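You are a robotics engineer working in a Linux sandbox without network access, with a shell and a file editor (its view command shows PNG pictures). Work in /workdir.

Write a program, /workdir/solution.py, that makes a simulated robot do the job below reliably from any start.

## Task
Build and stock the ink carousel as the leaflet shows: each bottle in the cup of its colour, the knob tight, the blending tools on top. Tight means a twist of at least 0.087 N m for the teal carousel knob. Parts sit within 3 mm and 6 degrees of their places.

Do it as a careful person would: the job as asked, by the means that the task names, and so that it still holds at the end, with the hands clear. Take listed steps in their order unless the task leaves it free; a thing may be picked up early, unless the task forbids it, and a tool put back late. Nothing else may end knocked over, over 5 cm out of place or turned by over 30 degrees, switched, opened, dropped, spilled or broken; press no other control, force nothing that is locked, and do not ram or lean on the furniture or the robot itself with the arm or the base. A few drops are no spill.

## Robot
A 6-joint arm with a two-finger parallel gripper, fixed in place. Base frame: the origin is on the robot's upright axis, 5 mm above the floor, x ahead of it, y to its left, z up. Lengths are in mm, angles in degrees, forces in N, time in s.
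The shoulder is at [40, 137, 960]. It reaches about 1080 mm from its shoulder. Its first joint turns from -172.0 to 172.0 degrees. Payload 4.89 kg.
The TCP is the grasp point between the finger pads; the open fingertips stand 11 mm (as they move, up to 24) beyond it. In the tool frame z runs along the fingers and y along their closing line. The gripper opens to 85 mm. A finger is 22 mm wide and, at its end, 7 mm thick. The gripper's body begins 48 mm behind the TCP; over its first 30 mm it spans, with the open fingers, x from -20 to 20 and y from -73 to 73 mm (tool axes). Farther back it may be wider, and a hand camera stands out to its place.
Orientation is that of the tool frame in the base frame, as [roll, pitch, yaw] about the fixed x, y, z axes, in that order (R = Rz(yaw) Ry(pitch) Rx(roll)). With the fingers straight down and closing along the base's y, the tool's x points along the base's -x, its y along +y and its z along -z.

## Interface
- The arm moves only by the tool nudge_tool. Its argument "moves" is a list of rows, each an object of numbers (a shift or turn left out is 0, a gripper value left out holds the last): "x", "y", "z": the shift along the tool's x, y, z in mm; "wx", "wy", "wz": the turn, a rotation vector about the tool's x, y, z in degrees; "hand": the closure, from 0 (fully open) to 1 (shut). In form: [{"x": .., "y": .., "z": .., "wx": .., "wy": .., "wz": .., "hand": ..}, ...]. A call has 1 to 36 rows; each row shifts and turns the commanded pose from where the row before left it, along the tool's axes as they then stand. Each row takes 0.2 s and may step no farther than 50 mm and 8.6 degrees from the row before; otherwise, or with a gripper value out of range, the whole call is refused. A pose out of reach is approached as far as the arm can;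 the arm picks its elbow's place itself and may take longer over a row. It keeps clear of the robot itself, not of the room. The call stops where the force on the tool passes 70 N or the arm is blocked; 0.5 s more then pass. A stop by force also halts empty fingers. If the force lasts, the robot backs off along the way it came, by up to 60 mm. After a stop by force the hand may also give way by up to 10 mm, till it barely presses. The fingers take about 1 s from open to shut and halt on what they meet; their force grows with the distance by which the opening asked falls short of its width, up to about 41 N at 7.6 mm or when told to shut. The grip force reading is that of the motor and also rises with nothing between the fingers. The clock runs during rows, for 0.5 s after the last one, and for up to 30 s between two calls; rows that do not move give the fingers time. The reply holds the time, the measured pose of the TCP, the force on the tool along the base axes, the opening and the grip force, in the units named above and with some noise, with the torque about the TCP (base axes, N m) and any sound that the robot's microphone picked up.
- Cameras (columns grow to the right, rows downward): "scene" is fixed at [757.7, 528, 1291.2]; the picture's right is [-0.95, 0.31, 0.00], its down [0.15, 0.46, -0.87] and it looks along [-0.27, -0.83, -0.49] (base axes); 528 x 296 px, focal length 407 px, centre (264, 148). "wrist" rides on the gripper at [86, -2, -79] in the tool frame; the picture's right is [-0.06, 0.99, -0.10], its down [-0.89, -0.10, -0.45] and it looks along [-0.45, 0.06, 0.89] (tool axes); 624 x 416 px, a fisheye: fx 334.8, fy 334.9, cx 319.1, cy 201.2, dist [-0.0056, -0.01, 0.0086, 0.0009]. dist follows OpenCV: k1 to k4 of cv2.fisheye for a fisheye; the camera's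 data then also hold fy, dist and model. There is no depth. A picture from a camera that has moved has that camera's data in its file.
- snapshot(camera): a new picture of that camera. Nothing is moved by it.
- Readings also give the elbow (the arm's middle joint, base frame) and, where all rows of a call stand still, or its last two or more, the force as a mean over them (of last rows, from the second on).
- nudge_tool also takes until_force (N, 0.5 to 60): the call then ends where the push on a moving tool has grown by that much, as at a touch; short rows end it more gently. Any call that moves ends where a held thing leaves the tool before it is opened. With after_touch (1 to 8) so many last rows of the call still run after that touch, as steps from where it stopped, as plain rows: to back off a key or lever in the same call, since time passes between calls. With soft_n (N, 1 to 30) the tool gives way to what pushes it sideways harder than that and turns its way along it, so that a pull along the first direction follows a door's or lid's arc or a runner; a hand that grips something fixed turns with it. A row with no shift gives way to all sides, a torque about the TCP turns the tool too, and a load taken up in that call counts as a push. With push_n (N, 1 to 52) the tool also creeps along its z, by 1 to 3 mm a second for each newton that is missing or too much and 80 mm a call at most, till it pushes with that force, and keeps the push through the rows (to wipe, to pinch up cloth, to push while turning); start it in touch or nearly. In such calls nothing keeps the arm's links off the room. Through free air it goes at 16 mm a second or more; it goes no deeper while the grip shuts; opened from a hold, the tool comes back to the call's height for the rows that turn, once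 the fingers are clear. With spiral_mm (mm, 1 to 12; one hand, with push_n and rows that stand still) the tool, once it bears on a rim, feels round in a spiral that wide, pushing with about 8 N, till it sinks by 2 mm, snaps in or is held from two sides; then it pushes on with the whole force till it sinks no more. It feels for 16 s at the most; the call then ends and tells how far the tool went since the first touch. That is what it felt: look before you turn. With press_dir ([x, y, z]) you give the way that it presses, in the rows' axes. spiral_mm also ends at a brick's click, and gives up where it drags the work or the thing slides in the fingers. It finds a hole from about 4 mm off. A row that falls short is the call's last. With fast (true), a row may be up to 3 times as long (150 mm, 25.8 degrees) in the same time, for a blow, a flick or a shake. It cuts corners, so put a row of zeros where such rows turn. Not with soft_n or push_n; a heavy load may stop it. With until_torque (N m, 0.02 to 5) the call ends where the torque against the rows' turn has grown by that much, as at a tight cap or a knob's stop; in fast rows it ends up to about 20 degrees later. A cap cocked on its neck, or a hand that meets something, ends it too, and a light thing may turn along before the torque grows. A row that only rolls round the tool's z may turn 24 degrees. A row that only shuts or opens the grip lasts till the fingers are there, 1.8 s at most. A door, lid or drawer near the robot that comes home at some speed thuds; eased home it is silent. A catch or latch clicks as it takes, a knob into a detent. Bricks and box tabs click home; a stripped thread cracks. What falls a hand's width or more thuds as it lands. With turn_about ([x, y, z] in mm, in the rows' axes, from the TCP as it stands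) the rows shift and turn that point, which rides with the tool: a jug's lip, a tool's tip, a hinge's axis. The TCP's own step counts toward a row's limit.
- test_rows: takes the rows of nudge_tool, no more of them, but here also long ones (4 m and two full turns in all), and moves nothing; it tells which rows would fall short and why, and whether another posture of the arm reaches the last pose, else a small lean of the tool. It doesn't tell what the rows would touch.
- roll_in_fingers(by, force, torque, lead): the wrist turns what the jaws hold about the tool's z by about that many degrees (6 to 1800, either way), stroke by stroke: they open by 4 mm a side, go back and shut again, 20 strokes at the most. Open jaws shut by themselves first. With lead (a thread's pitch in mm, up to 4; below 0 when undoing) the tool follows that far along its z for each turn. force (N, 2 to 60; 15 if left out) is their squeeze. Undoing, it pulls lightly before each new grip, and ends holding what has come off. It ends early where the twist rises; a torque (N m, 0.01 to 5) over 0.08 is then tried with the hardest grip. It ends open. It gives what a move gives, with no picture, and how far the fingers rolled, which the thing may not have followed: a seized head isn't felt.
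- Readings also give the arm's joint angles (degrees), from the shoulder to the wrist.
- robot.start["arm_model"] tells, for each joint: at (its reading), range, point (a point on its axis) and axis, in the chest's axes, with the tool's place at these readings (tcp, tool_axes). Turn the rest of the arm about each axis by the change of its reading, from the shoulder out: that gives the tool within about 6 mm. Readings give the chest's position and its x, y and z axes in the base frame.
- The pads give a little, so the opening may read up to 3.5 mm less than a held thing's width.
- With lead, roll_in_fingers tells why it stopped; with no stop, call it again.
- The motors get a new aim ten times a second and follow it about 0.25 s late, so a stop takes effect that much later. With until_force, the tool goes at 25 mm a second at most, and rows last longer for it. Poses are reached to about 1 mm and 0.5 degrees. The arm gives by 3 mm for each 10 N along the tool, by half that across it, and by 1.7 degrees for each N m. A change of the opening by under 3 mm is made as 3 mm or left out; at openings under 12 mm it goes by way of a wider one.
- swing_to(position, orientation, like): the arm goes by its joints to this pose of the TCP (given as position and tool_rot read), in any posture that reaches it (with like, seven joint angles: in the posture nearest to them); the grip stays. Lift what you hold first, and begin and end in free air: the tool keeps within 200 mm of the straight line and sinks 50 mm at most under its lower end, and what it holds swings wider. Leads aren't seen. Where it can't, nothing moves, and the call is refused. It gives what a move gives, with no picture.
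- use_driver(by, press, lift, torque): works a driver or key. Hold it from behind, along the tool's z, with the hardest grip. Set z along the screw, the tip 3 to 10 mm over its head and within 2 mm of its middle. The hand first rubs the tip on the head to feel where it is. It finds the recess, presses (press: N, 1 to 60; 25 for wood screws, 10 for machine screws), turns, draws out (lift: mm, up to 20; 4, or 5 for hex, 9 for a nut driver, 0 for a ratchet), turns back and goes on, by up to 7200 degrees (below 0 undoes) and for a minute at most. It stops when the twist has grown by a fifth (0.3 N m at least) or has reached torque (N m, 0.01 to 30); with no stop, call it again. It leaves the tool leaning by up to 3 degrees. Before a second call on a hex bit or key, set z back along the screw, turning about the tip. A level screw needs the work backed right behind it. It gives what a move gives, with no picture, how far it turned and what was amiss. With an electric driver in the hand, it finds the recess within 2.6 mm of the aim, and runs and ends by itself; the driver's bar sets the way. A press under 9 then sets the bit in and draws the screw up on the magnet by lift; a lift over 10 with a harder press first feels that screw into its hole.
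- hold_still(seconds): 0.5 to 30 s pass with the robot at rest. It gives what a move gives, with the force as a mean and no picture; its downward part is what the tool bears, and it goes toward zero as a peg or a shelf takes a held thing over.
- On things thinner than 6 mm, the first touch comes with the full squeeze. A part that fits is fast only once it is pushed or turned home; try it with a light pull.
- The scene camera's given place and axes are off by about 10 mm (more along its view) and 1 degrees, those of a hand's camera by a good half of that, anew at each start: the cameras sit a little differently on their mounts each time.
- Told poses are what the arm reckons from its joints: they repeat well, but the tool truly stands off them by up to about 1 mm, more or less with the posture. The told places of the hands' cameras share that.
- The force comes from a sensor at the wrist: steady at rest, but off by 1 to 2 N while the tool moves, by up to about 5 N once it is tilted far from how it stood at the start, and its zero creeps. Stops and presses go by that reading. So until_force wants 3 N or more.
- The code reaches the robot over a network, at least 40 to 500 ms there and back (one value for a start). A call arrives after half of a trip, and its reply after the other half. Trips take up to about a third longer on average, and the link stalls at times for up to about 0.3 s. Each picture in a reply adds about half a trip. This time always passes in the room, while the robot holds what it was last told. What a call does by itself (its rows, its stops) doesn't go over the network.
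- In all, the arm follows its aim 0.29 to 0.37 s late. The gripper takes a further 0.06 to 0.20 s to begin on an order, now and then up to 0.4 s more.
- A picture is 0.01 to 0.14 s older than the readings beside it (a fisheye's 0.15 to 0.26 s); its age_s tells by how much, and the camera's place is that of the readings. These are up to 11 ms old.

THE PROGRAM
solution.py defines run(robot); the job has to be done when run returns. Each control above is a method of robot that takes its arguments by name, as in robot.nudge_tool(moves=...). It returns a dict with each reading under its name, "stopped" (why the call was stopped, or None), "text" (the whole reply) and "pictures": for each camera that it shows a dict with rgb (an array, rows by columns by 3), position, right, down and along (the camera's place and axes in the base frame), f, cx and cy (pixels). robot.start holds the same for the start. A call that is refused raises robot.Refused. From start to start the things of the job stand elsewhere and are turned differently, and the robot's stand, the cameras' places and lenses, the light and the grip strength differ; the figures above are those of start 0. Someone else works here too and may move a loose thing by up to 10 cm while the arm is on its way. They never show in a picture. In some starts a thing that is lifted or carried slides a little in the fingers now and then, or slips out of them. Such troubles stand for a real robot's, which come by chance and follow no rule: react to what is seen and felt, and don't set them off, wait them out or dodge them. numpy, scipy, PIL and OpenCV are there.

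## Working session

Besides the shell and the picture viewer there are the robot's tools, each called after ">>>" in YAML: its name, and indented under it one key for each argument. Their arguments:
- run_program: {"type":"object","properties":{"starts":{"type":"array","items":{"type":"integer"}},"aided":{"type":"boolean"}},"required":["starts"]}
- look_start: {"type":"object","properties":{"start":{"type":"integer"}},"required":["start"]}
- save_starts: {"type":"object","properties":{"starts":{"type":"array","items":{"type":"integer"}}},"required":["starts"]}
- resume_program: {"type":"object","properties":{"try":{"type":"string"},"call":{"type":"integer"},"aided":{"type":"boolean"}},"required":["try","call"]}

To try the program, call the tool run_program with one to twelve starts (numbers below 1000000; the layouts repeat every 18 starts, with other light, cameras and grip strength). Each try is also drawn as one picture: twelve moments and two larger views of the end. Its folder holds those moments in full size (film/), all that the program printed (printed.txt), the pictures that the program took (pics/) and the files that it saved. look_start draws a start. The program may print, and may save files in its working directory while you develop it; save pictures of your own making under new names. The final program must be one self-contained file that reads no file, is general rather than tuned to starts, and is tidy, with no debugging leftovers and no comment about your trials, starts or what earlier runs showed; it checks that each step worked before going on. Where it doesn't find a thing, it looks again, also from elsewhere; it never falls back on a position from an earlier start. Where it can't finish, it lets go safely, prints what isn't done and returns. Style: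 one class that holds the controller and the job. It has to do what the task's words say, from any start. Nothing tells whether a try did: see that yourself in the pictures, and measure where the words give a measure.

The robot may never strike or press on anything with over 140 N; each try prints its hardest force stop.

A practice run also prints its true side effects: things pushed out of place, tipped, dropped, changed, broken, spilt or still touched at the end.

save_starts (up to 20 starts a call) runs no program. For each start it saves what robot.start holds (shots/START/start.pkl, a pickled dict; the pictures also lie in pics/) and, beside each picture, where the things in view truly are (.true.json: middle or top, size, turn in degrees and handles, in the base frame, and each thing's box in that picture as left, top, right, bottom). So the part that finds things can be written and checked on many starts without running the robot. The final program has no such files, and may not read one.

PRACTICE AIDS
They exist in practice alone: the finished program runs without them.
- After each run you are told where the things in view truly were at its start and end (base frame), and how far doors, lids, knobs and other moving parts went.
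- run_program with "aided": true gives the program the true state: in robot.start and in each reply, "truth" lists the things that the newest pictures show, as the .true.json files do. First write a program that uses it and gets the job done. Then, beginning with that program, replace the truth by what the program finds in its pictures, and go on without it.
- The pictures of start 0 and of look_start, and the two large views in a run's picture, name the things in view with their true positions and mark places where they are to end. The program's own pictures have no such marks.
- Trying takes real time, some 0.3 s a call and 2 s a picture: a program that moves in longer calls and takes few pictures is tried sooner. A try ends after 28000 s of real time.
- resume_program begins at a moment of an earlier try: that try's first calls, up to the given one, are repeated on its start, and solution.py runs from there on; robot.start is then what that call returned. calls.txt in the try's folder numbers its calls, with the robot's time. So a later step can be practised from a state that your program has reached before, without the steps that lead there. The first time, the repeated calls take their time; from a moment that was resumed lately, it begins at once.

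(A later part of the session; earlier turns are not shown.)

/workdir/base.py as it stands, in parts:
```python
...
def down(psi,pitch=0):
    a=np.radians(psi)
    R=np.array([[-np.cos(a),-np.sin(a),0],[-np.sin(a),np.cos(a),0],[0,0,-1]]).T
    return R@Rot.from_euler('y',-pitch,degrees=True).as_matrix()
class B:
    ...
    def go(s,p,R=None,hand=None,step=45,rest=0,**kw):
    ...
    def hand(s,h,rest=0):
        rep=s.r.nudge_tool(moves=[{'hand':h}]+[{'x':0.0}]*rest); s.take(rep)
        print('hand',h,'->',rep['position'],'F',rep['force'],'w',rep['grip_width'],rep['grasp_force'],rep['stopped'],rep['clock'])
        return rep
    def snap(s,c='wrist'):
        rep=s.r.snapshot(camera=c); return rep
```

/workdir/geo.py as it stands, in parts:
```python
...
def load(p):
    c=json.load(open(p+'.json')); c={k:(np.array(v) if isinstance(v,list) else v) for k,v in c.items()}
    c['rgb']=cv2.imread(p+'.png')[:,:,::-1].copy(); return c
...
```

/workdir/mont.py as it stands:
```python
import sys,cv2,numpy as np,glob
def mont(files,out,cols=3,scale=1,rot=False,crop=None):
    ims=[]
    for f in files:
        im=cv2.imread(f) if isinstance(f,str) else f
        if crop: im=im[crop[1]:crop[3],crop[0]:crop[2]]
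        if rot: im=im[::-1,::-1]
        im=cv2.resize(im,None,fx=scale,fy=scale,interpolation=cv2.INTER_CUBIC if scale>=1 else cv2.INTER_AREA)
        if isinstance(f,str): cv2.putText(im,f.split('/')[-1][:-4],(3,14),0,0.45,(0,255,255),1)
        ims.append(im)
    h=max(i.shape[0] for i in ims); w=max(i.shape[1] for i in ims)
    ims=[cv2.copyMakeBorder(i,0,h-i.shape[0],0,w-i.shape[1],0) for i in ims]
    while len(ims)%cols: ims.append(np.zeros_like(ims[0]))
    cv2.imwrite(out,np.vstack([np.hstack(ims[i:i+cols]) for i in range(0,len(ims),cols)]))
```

View /workdir/v/b.png

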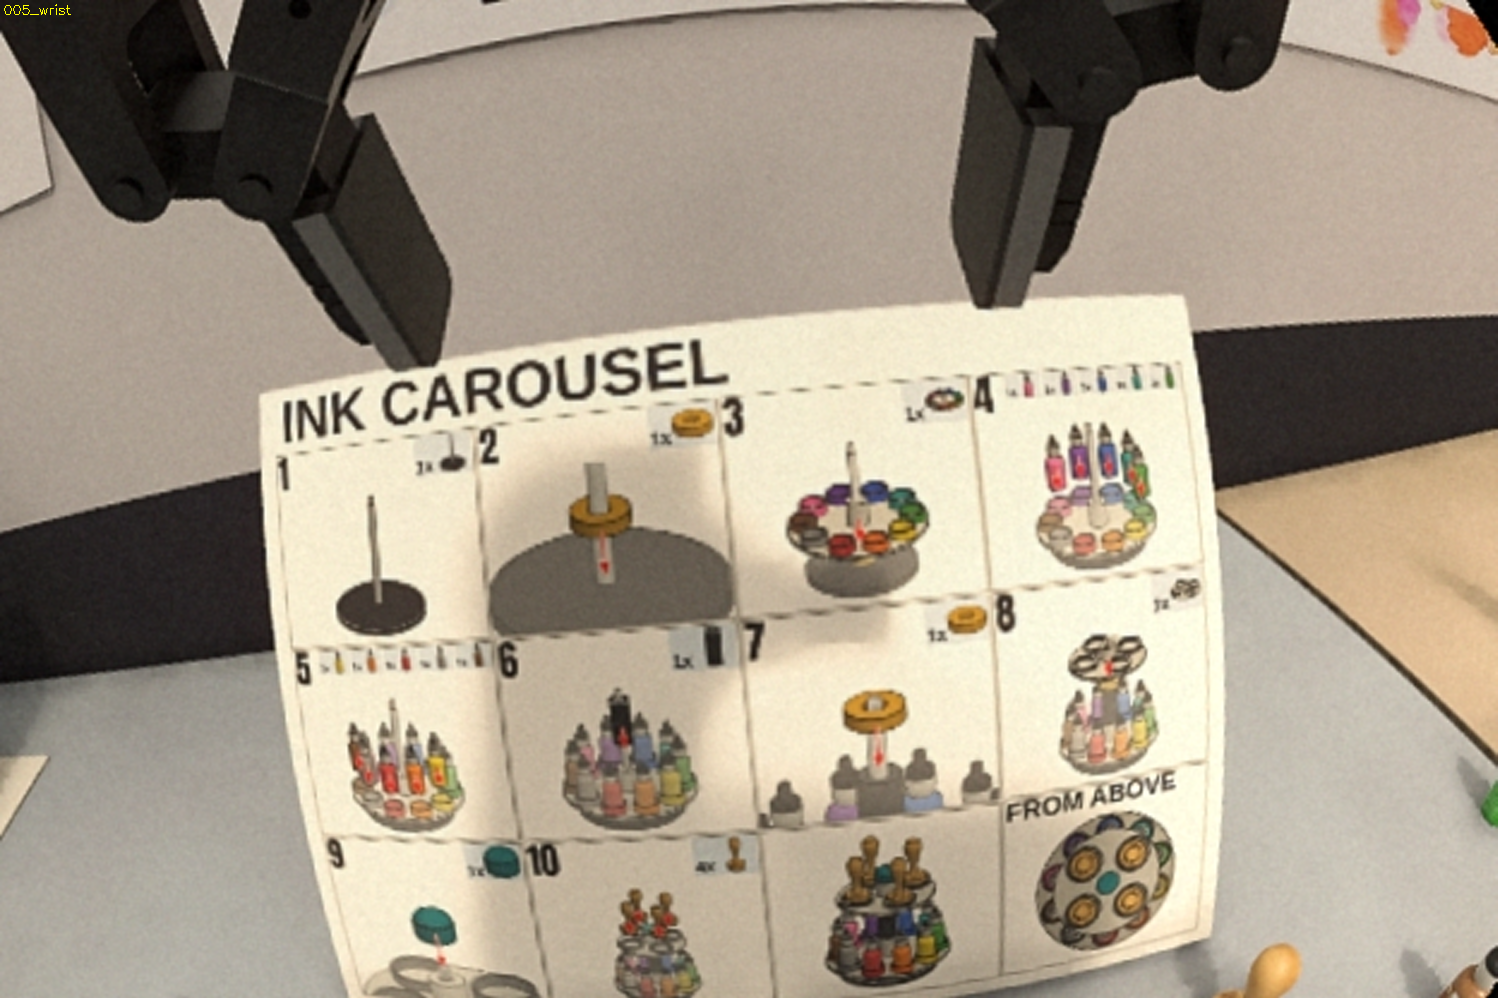

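View /workdir/v/a.png

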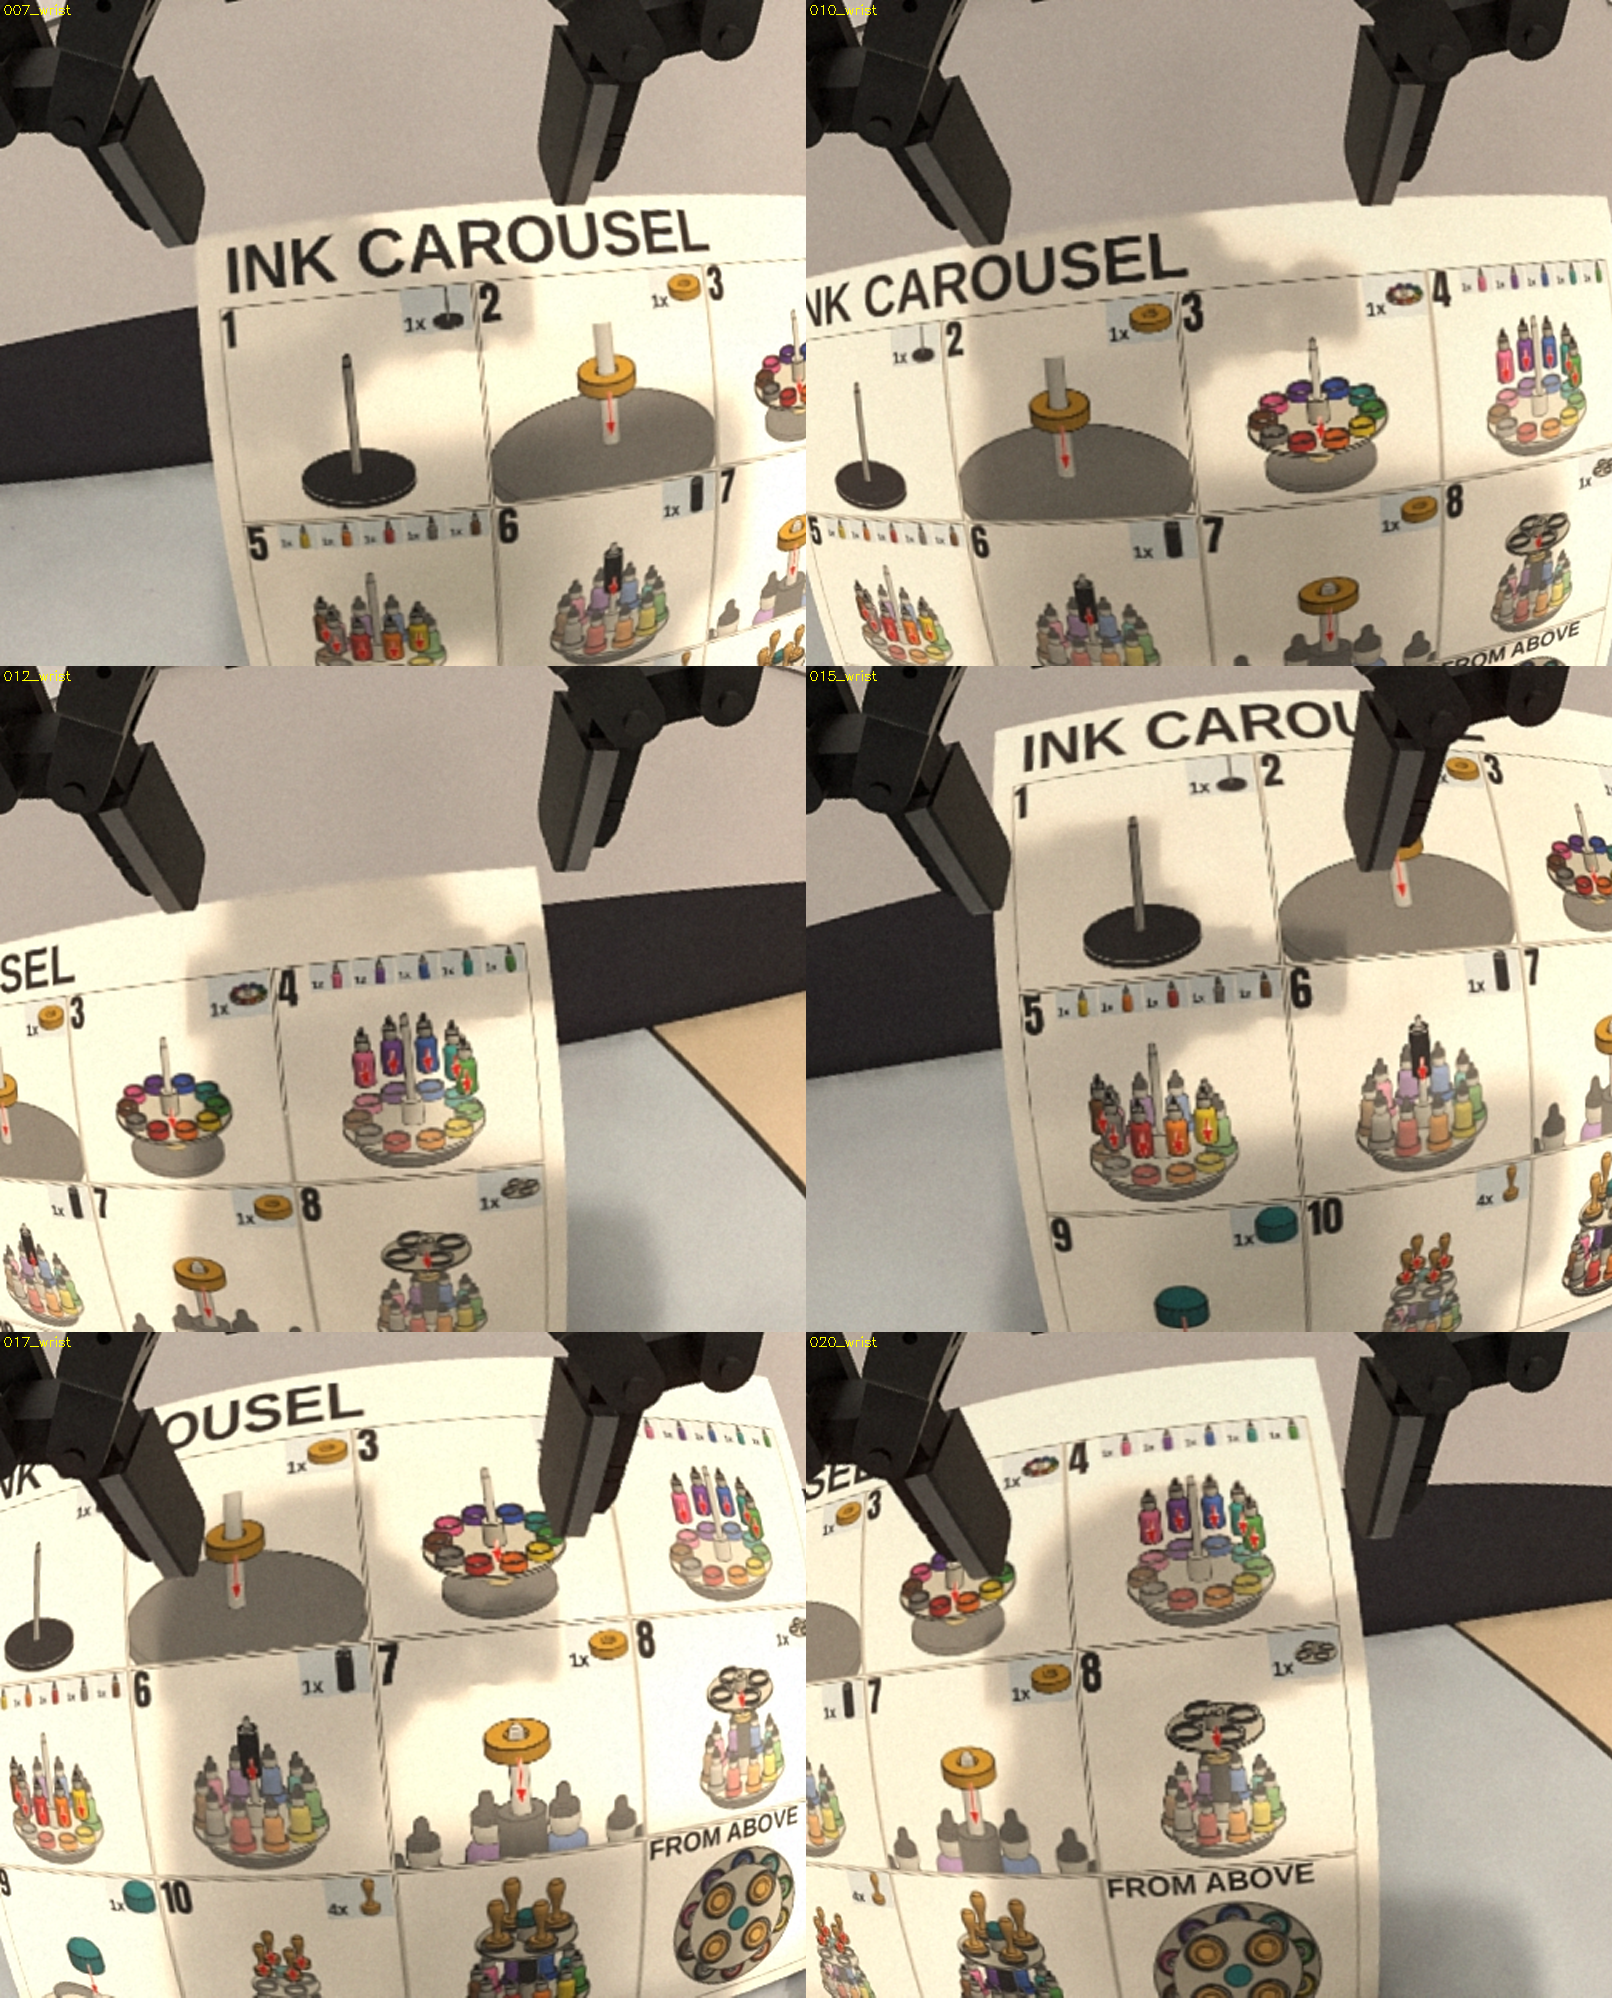

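```bash
cd /workdir; python3 -c "
from mont import *
d='runs/003_start0/pics/'
mont([d+'%03d_wrist.png'%i for i in (2,22,25,34)],'v/a.png',2,1.5)
mont([d+'%03d_wrist.png'%i for i in (27,30,36,44)],'v/b.png',2,1.5)
"
```

```text
(no output)
```

View /workdir/v/a.png

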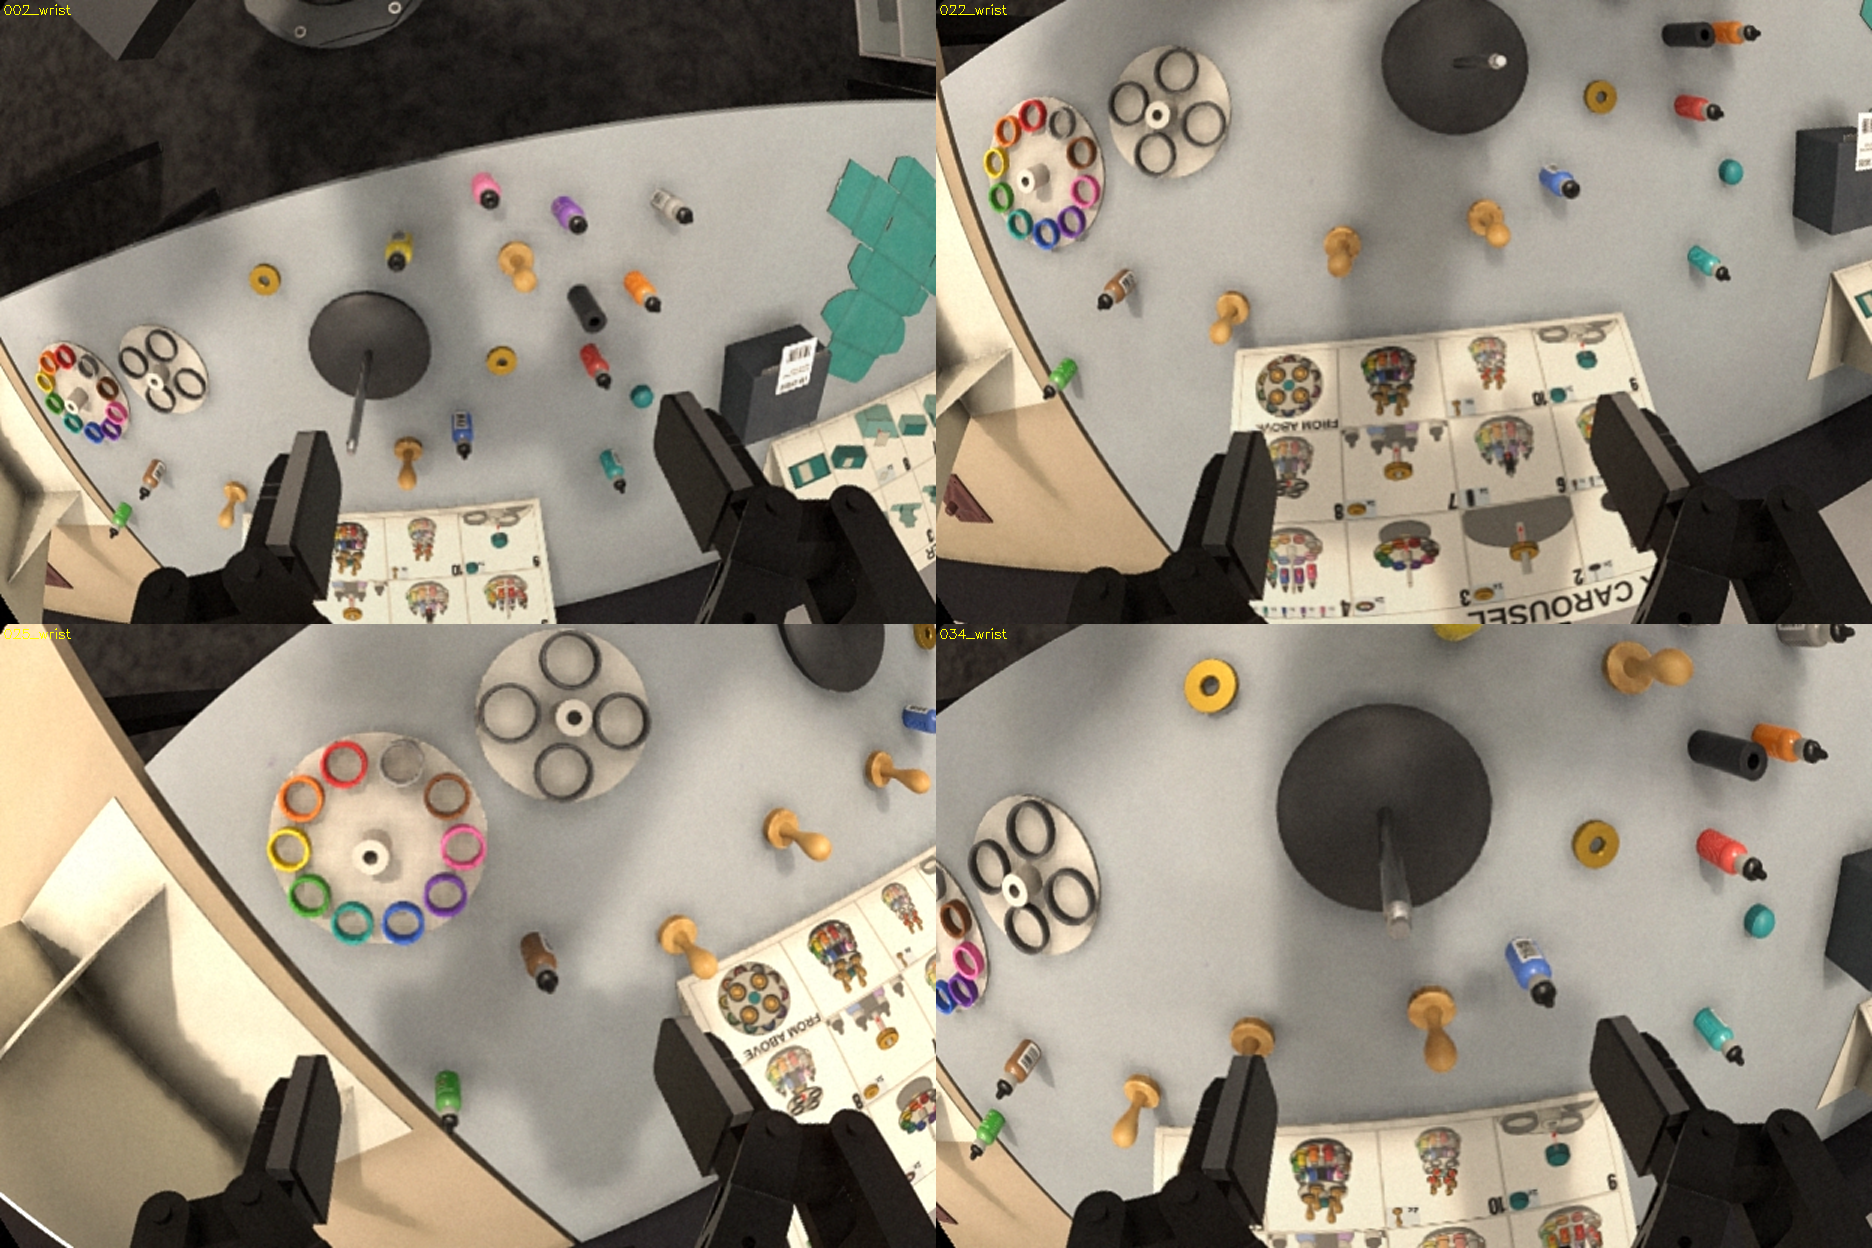

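View /workdir/v/b.png

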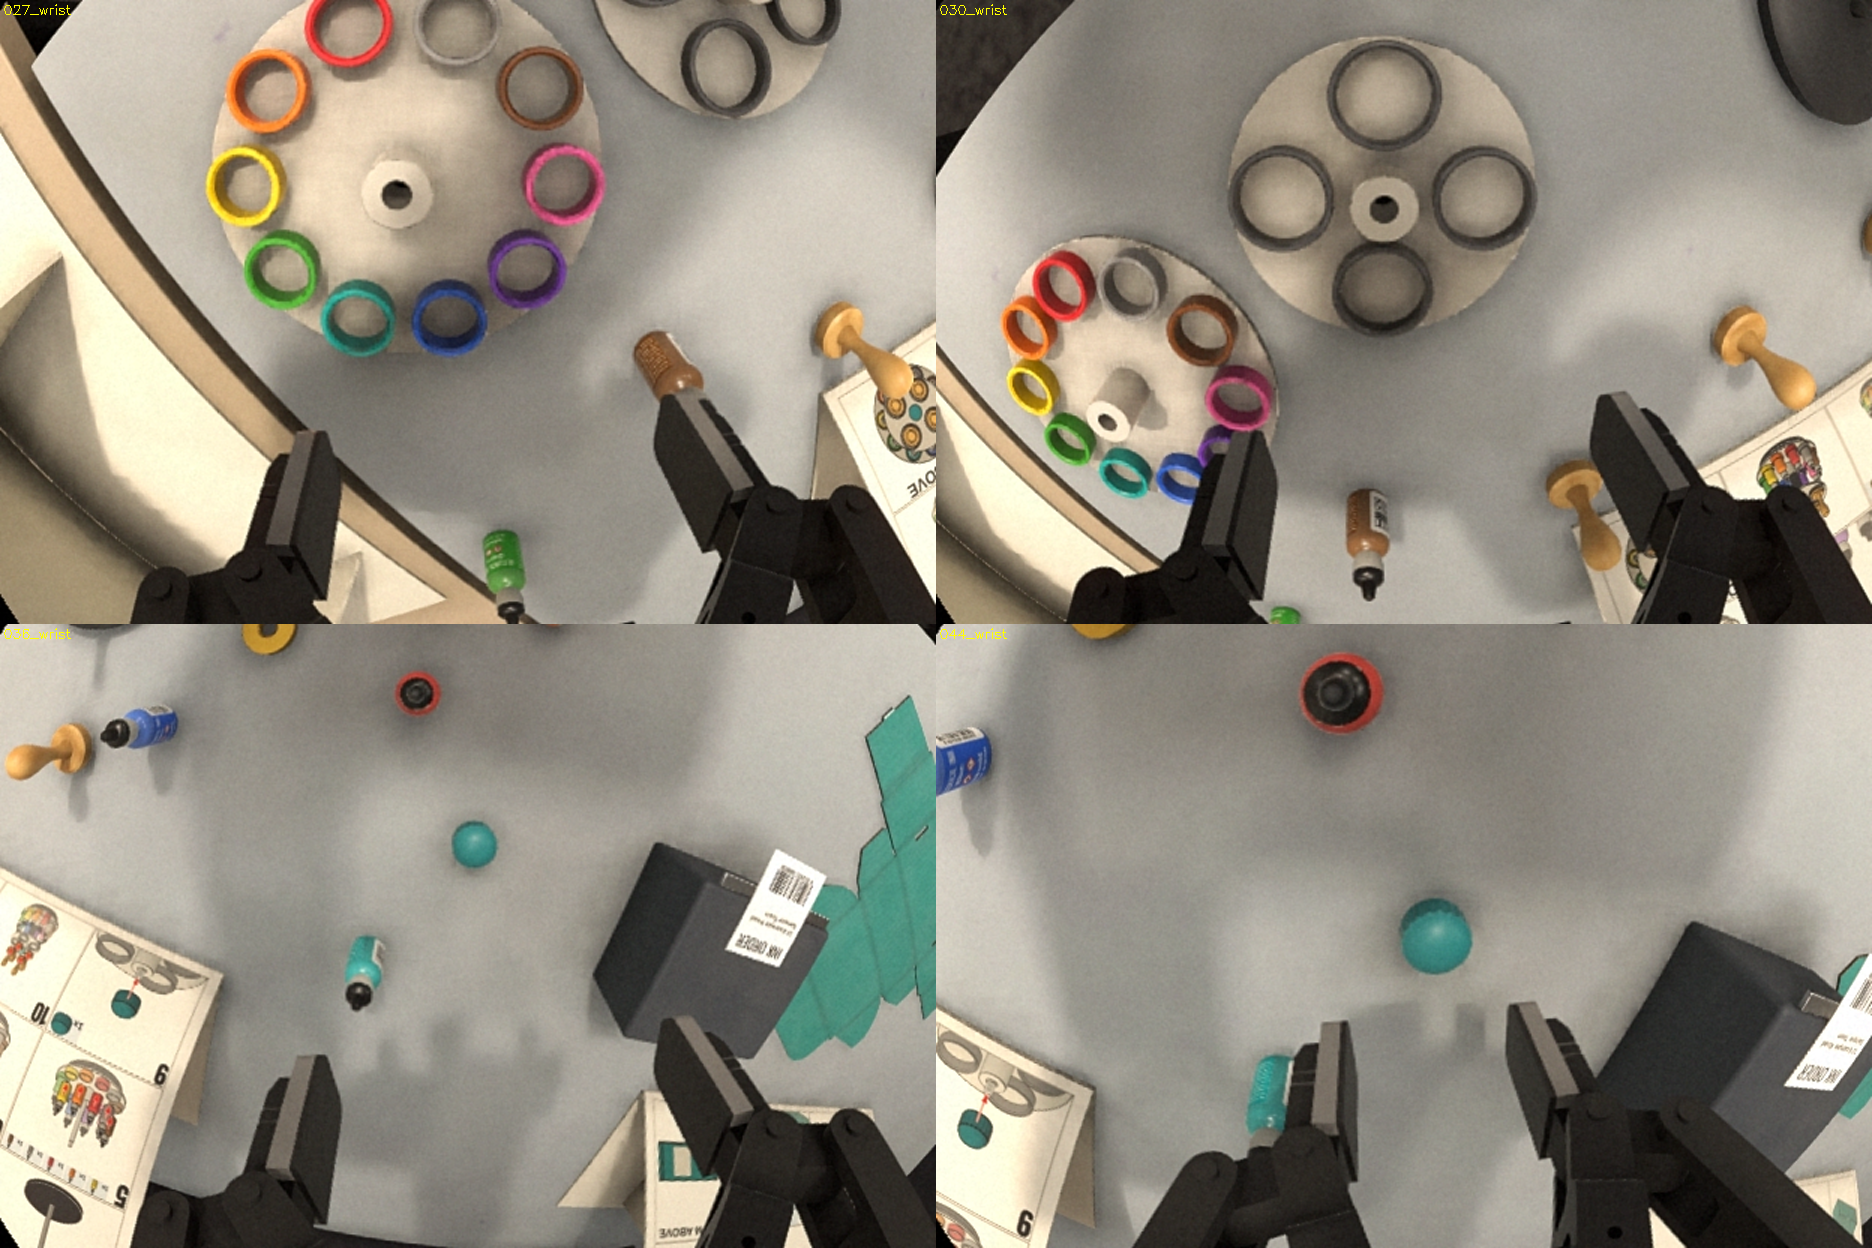

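>>> save_starts:
  starts: [18,19,20,21,22,36,37,38,39,40,54,55,26,29,30,34]

```text
shots/18: start.pkl, pics/000_scene.true.json, pics/000_wrist.true.json
shots/19: start.pkl, pics/000_scene.true.json, pics/000_wrist.true.json
shots/20: start.pkl, pics/000_scene.true.json, pics/000_wrist.true.json
shots/21: start.pkl, pics/000_scene.true.json, pics/000_wrist.true.json
shots/22: start.pkl, pics/000_scene.true.json, pics/000_wrist.true.json
shots/36: start.pkl, pics/000_scene.true.json, pics/000_wrist.true.json
shots/37: start.pkl, pics/000_scene.true.json, pics/000_wrist.true.json
shots/38: start.pkl, pics/000_scene.true.json, pics/000_wrist.true.json
shots/39: start.pkl, pics/000_scene.true.json, pics/000_wrist.true.json
shots/40: start.pkl, pics/000_scene.true.json, pics/000_wrist.true.json
shots/54: start.pkl, pics/000_scene.true.json, pics/000_wrist.true.json
shots/55: start.pkl, pics/000_scene.true.json, pics/000_wrist.true.json
shots/26: start.pkl, pics/000_scene.true.json, pics/000_wrist.true.json
shots/29: start.pkl, pics/000_scene.true.json, pics/000_wrist.true.json
shots/30: start.pkl, pics/000_scene.true.json, pics/000_wrist.true.json
shots/34: start.pkl, pics/000_scene.true.json, pics/000_wrist.true.json
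```

```bash
cd /workdir; python3 -c "
import json,pickle
from mont import *
for i in (0,18,36,54,1,19,37,55,2,20,38,8,26,16,34):
    d=json.load(open(f'shots/{i}/pics/000_scene.true.json'))
    s=pickle.load(open(f'shots/{i}/start.pkl','rb'))
    print(i,s['position'],s['pictures']['scene']['position'],d['things'][0]['size'],d['things'][0]['foot_top_z'],set(t['tilt'] for t in d['things']), '; '.join(f\"{t['centre'][0]:.0f},{t['centre'][1]:.0f}\" for t in d['things'][:9]))
mont([f'shots/{i}/pics/000_wrist.png' for i in range(2,18)],'v/a.png',4,0.75)
"
```

```text
0 [522.3, 202.9, 1005.8] [ 757.7  528.  1291.2] [128.0, 128.0, 162.0] [735.0, 897.0] {0} 524,-292; 286,-641; 636,-100; 365,-500; 635,-207; 396,-308; 701,-134; 666,-47; 468,-185
18 [578.6, 166.7, 1070.8] [ 840.2  902.3 1250.9] [128.0, 128.0, 162.0] [735.0, 897.0] {0} 524,-292; 286,-641; 636,-100; 365,-500; 635,-207; 396,-308; 701,-134; 666,-47; 468,-185
36 [346.4, -376.5, 1086.8] [-413.9 -625.4 1163.3] [128.0, 128.0, 162.0] [735.0, 897.0] {0} 524,-291; 286,-641; 636,-99; 365,-500; 635,-206; 396,-308; 701,-134; 666,-47; 469,-184
54 [513.8, -197.1, 1046.0] [ 798.6  476.9 1151.3] [128.0, 128.0, 162.0] [735.0, 897.0] {0} 524,-291; 286,-641; 636,-99; 365,-500; 635,-206; 396,-308; 701,-134; 666,-47; 469,-184
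1 [633.2, -3.2, 1065.8] [ 438.4  527.  1169.9] [132.0, 132.0, 167.0] [748.0, 915.0] {0} 511,-488; 145,-703; 224,-802; 281,-596; 536,-164; 456,-312; 648,-66; 716,-444; 546,-221
19 [532.2, -331.6, 1011.9] [ 633.   831.6 1309. ] [132.0, 132.0, 167.0] [748.0, 915.0] {0} 511,-488; 145,-703; 224,-802; 281,-596; 536,-164; 457,-312; 648,-66; 716,-444; 546,-221
37 [401.6, -482.7, 1044.8] [ 738.5  478.5 1121.4] [132.0, 132.0, 167.0] [748.0, 915.0] {0} 511,-488; 145,-703; 224,-802; 281,-596; 536,-164; 456,-312; 648,-66; 716,-444; 546,-221
55 [533.8, -183.6, 1019.3] [-476.  -506.8 1307.2] [132.0, 132.0, 167.0] [748.0, 915.0] {0} 511,-488; 145,-703; 224,-802; 281,-596; 536,-164; 456,-312; 648,-66; 716,-444; 546,-221
2 [578.8, -160.8, 991.8] [ 509.5  346.7 1182.5] [129.0, 129.0, 163.0] [744.0, 907.0] {0} 353,-559; -10,-736; 451,-683; 156,-701; 390,-402; 499,-457; 441,-342; 166,-507; 147,-867
20 [337.5, -315.0, 993.3] [-958.3 -336.2 1162.4] [129.0, 129.0, 163.0] [744.0, 907.0] {0} 353,-559; -10,-736; 451,-683; 156,-701; 390,-402; 499,-457; 441,-342; 166,-507; 147,-867
38 [422.6, -335.0, 1059.7] [-569.  -425.3 1294. ] [129.0, 129.0, 163.0] [744.0, 907.0] {0} 352,-559; -10,-736; 451,-683; 156,-701; 390,-402; 498,-457; 441,-343; 165,-507; 147,-867
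8 [461.1, 215.4, 1021.4] [-453.4 -560.  1216.3] [135.0, 135.0, 171.0] [733.0, 904.0] {0} 636,-437; 343,-672; 404,-784; 481,-574; 789,-39; 913,-163; 749,-283; 639,-60; 599,-78
26 [552.4, 93.4, 1066.9] [ 823.8  520.6 1130.2] [135.0, 135.0, 171.0] [733.0, 904.0] {0} 636,-437; 343,-672; 403,-784; 481,-575; 789,-39; 913,-163; 749,-284; 639,-60; 599,-78
16 [547.2, 120.3, 1034.5] [ 295.2  633.  1133.6] [145.0, 145.0, 184.0] [730.0, 914.0] {0} 648,-204; 550,-423; 500,-259; 505,-633; 775,1; 637,121; 577,47; 528,1; 627,-33
34 [528.0, 188.3, 988.1] [ -83.2 -771.4 1302.4] [145.0, 145.0, 184.0] [730.0, 914.0] {0} 648,-204; 550,-423; 500,-259; 505,-633; 775,1; 637,121; 577,47; 528,1; 627,-33
```

View /workdir/v/a.png

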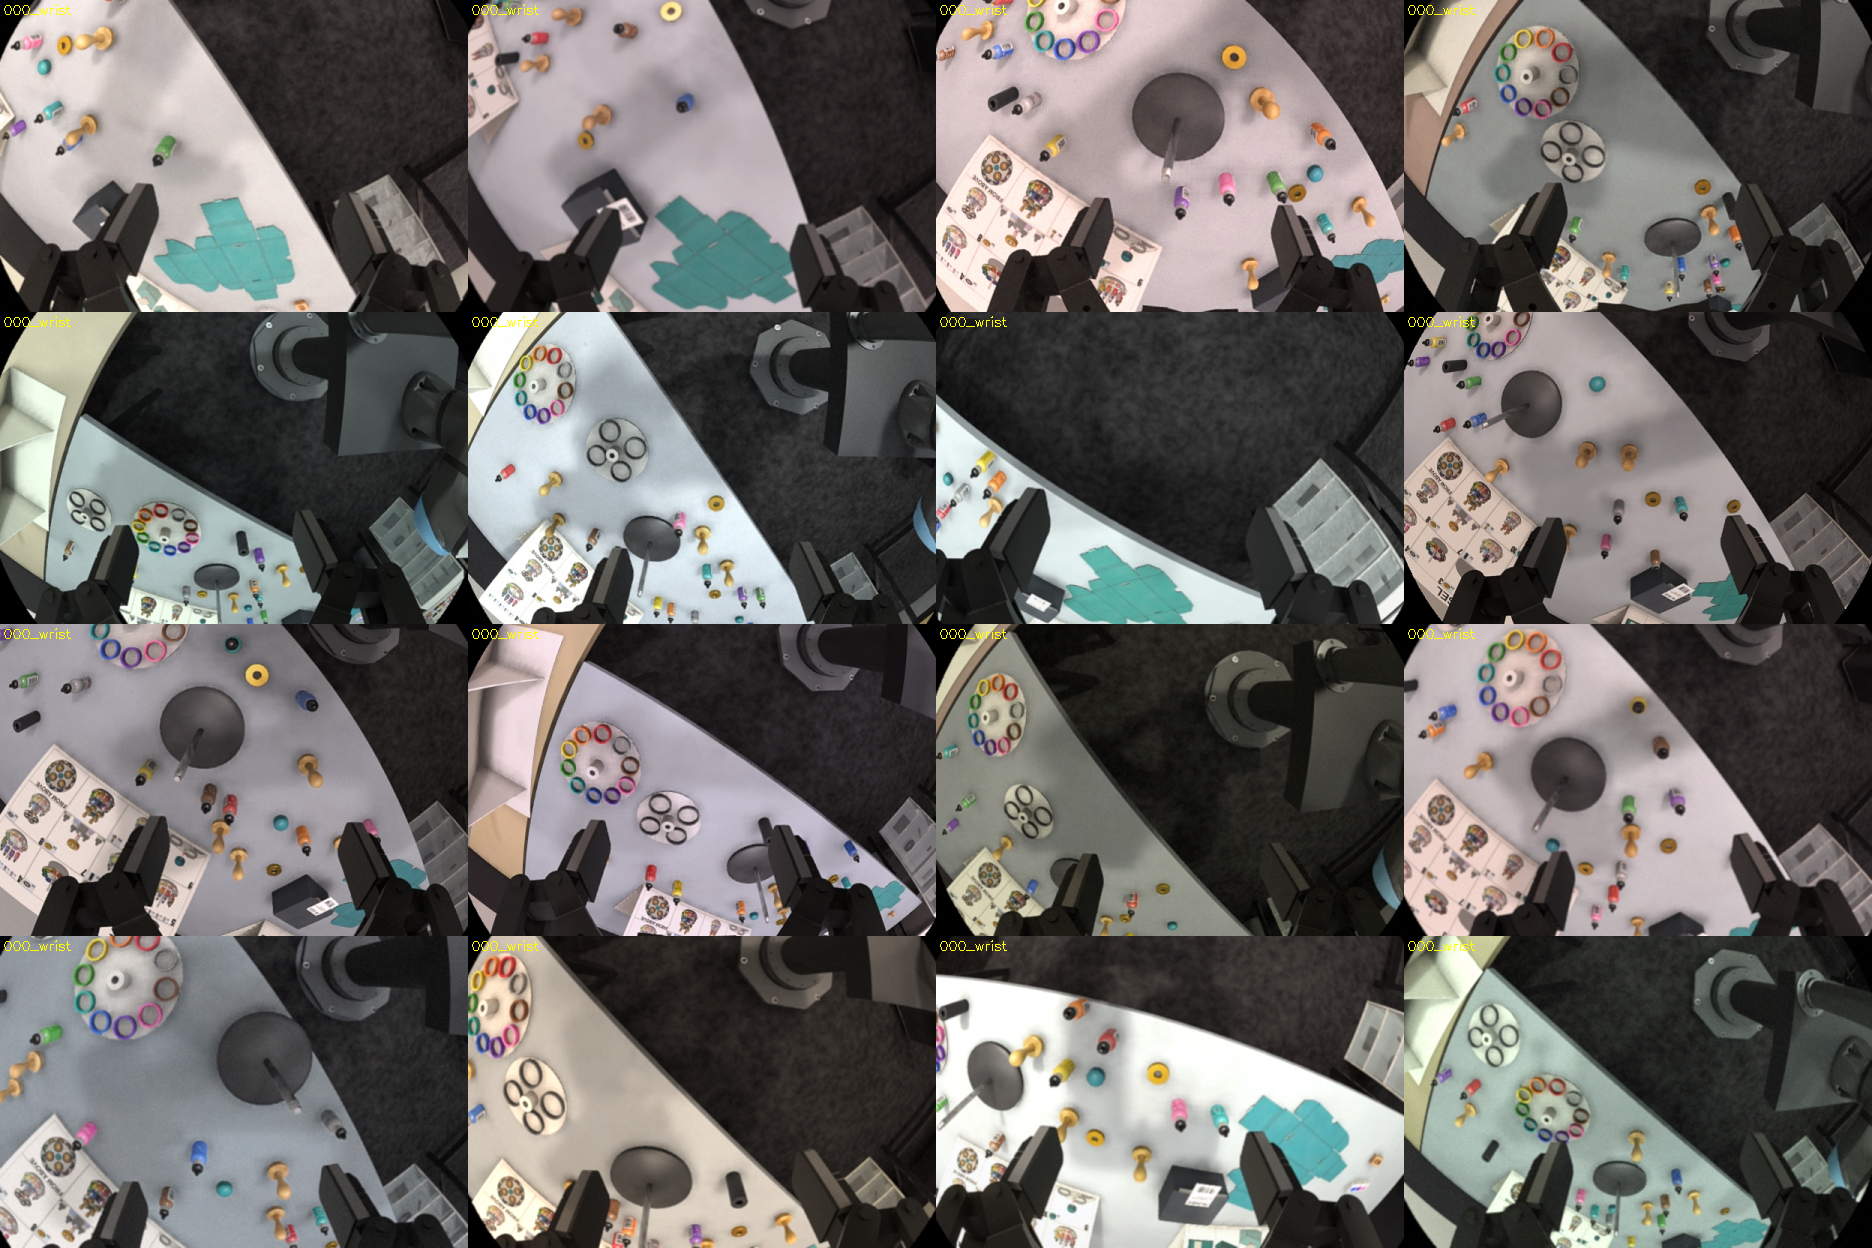

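```bash
cd /workdir; cat base.py > solution.py; cat >> solution.py <<'E'
def run(robot):
    b=B(robot)
    def view(p,psi,pitch,via=None):
        R=down(psi,pitch)
        if via:
            b.go([b.p[0],b.p[1],via]); b.go([p[0],p[1],via],R)
        b.go(p,R,rest=2); b.snap()
    def aim(P,d,psi,pitch,via=None):
        R=down(psi,pitch)
        al=R@np.array([-0.45,0.06,0.89]); cam=np.array(P)-al*d
        view(cam-R@np.array([86,-2,-79.]),psi,pitch,via)
    b.go([450,-200,1050],down(-40))
    T=[286,-641,750]
    aim(T,220,-140,0,1000)
    for psi in (-100,-60,-20,20): aim(T,220,psi,0)
    aim(T,220,-60,-26); aim(T,320,-60,-26); aim(T,220,-60,30); aim(T,200,-60,45)
    aim([365,-500,750],180,-50,45); aim([365,-500,750],180,-50,-26)
    aim([396,-308,740],150,-40,40,900); aim([396,-308,740],140,-40,0)
    aim([524,-292,810],230,-40,55,960)
    aim([524,-292,885],150,-40,50,960); b.snap('scene')
    aim([524,-292,897],150,-40,0,980)
    aim([484,-92,770],150,-40,55,960); aim([484,-92,770],160,-40,20)
    aim([548,-124,770],200,5,55,960)
    aim([560,-500,770],160,-60,35,960)
    aim([636,-100,770],170,-10,10,960)
    aim([790,-134,745],135,-50,35,900); b.snap('scene')
    aim([790,-134,745],135,-50,0)
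    view([700,100,850],-20,0,900)
    for h in (0.3,0.6,0.75,1.0):
        b.hand(h,1); b.snap(); b.snap('scene')
    view([700,300,1150],-108,0); b.snap('scene')
    b.hand(0.6,1); b.snap('scene')
    view([700,300,1150],-18,0); b.snap('scene')
    view([700,300,1080],-18,0); b.snap('scene')
E
```

```text
(no output)
```

>>> run_program:
  starts: [0]

```text
start 0: the program ran to its end; ended at 147 s after 96 calls; force stops 0; side effects: none; picture: runs/005_start0/film.png
truly, at the start (base frame, mm): carousel foot middle [524.0, -292.0, 816.0], turned 66.0 degrees; large carousel tray middle [286.0, -641.0, 752.0], turned -137.0 degrees; black spacer tube middle [636.0, -100.0, 764.0], turned -161.0 degrees; small carousel tray middle [365.0, -500.0, 748.0], turned -110.0 degrees; brass glide ring middle [635.0, -207.0, 739.0], turned -93.0 degrees; brass glide ring middle [396.0, -308.0, 739.0], turned -24.0 degrees; sealed red ink bottle middle [701.0, -134.0, 769.0], turned 41.0 degrees; sealed orange ink bottle middle [666.0, -47.0, 769.0], turned 0.0 degrees; sealed yellow ink bottle middle [468.0, -185.0, 769.0], turned 106.0 degrees; sealed green ink bottle middle [429.0, -826.0, 769.0], turned -140.0 degrees; sealed teal ink bottle middle [852.0, -212.0, 769.0], turned 62.0 degrees; sealed blue ink bottle middle [662.0, -294.0, 769.0], turned 109.0 degrees; sealed purple ink bottle middle [553.0, -52.0, 769.0], turned -92.0 degrees; sealed pink ink bottle middle [484.0, -92.0, 769.0], turned 34.0 degrees; sealed brown ink bottle middle [432.0, -666.0, 769.0], turned 32.0 degrees; sealed grey ink bottle middle [615.0, 27.0, 769.0], turned 164.0 degrees
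truly, at the end (base frame, mm): carousel foot middle [524.0, -292.0, 816.0], turned 66.0 degrees; large carousel tray middle [286.0, -641.0, 752.0], turned -137.0 degrees; black spacer tube middle [636.0, -100.0, 764.0], turned -161.0 degrees; small carousel tray middle [365.0, -500.0, 748.0], turned -110.0 degrees; brass glide ring middle [635.0, -207.0, 739.0], turned -93.0 degrees; brass glide ring middle [396.0, -308.0, 739.0], turned -24.0 degrees; sealed red ink bottle middle [701.0, -134.0, 769.0], turned 41.0 degrees; sealed orange ink bottle middle [666.0, -47.0, 769.0], turned 0.0 degrees; sealed yellow ink bottle middle [468.0, -185.0, 769.0], turned 106.0 degrees; sealed teal ink bottle middle [852.0, -212.0, 769.0], turned 62.0 degrees; sealed blue ink bottle middle [662.0, -294.0, 769.0], turned 109.0 degrees; sealed purple ink bottle middle [553.0, -52.0, 769.0], turned -92.0 degrees; sealed pink ink bottle middle [484.0, -92.0, 769.0], turned 34.0 degrees; sealed brown ink bottle middle [432.0, -666.0, 769.0], turned 32.0 degrees; sealed grey ink bottle middle [615.0, 27.0, 769.0], turned 164.0 degrees; wooden blending tool middle [647.0, -367.0, 771.0], turned 75.0 degrees
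 T [0.09, -0.12, 0.14] w 85.2 0.1 None 88.6 []
go [ 541.  -482.2  960. ] -> [542.8, -481.7, 1064.8] [179.8, 34.9, 120.1] F [1.2, -0.2, 0.1] T [0.04, 0.17, -0.07] w 85.2 0.0 None 91.4 []
go [ 541.  -482.2  830. ] -> [542.7, -481.5, 934.7] [179.9, 35.0, 120.2] F [0.6, -0.7, -0.2] T [0.09, 0.09, 0.0] w 85.2 0.1 None 93.5 []
go [ 541.  -482.2  960. ] -> [542.2, -481.7, 1064.9] [179.9, 35.0, 120.2] F [1.2, -0.5, -1.2] T [-0.02, 0.12, -0.05] w 85.2 0.0 None 95.7 []
go [ 631.4 -107.5  960. ] -> [631.5, -106.4, 1064.5] [179.9, 10.0, 170.3] F [-0.6, -0.4, -0.1] T [0.07, -0.09, 0.01] w 85.2 0.1 None 98.7 []
go [ 631.4 -107.5  842.9] -> [631.3, -107.2, 947.3] [179.8, 10.0, 170.2] F [-0.1, -0.1, 0.3] T [0.03, 0.01, 0.01] w 85.2 0.0 None 100.7 []
go [ 631.4 -107.5  900. ] -> [631.6, -107.5, 1004.6] [179.8, 10.0, 170.2] F [-0.5, -0.6, -0.1] T [0.09, -0.05, 0.0] w 85.2 0.1 None 102.7 []
go [ 783.5 -135.7  900. ] -> [784.3, -134.5, 1004.8] [180.0, 35.0, 130.0] F [-0.1, -0.8, -0.4] T [0.06, -0.01, 0.07] w 85.2 0.0 None 105.0 []
go [ 783.5 -135.7  793.2] -> [784.2, -134.7, 897.9] [-180.0, 35.0, 130.1] F [0.3, -1.5, -0.2] T [0.18, 0.06, 0.08] w 85.2 0.0 None 107.0 []
go [ 801.6 -157.3  786.2] -> [802.1, -156.0, 890.8] [180.0, 0.2, 130.0] F [-0.9, 0.4, 0.3] T [-0.05, -0.12, -0.02] w 85.2 0.1 None 110.6 []
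go [ 801.6 -157.3  900. ] -> [802.0, -156.1, 1005.5] [180.0, 0.2, 130.0] F [-0.4, 0.3, 0.5] T [-0.03, -0.05, 0.0] w 85.2 0.0 None 113.0 []
go [700. 100. 900.] -> [700.1, 99.6, 1004.7] [179.8, 0.1, 160.0] F [-0.9, 0.1, 0.1] T [0.0, -0.11, -0.01] w 85.2 0.1 None 116.3 []
go [700. 100. 850.] -> [699.9, 100.9, 955.0] [179.8, 0.2, 160.0] F [-0.4, -0.1, 0.4] T [0.03, -0.07, 0.01] w 85.2 0.1 None 119.0 []
hand 0.3 -> [699.9, 100.9, 955.0] F [-0.4, -0.1, 0.4] w 59.3 0.1 None 121.4
hand 0.6 -> [699.9, 100.9, 955.0] F [-0.5, -0.3, 0.5] w 34.3 0.1 None 124.4
hand 0.75 -> [699.9, 100.8, 955.0] F [-0.6, 0.0, 0.3] w 21.1 0.0 None 127.2
hand 1.0 -> [699.9, 100.8, 955.0] F [-0.5, -0.3, 0.3] w 0.0 30.5 None 130.2
go [ 700.  300. 1150.] -> [699.3, 300.8, 1255.3] [179.9, -0.3, 72.2] F [-0.7, 0.2, 0.0] T [-0.01, -0.11, -0.01] w 0.0 30.5 None 135.0 []
hand 0.6 -> [699.4, 300.7, 1255.2] F [-0.8, 0.1, 0.1] w 34.1 0.0 None 138.2
go [ 700.  300. 1150.] -> [699.3, 300.7, 1255.1] [179.9, -0.2, 162.3] F [-0.6, -0.4, 0.4] T [0.07, -0.09, 0.01] w 34.1 0.0 None 142.6 []
go [ 700.  300. 1080.] -> [699.0, 300.5, 1185.2] [-180.0, 0.1, 162.2] F [-0.5, 0.4, 0.1] T [-0.03, -0.06, 0.01] w 34.1 0.0 None 145.6 []
```

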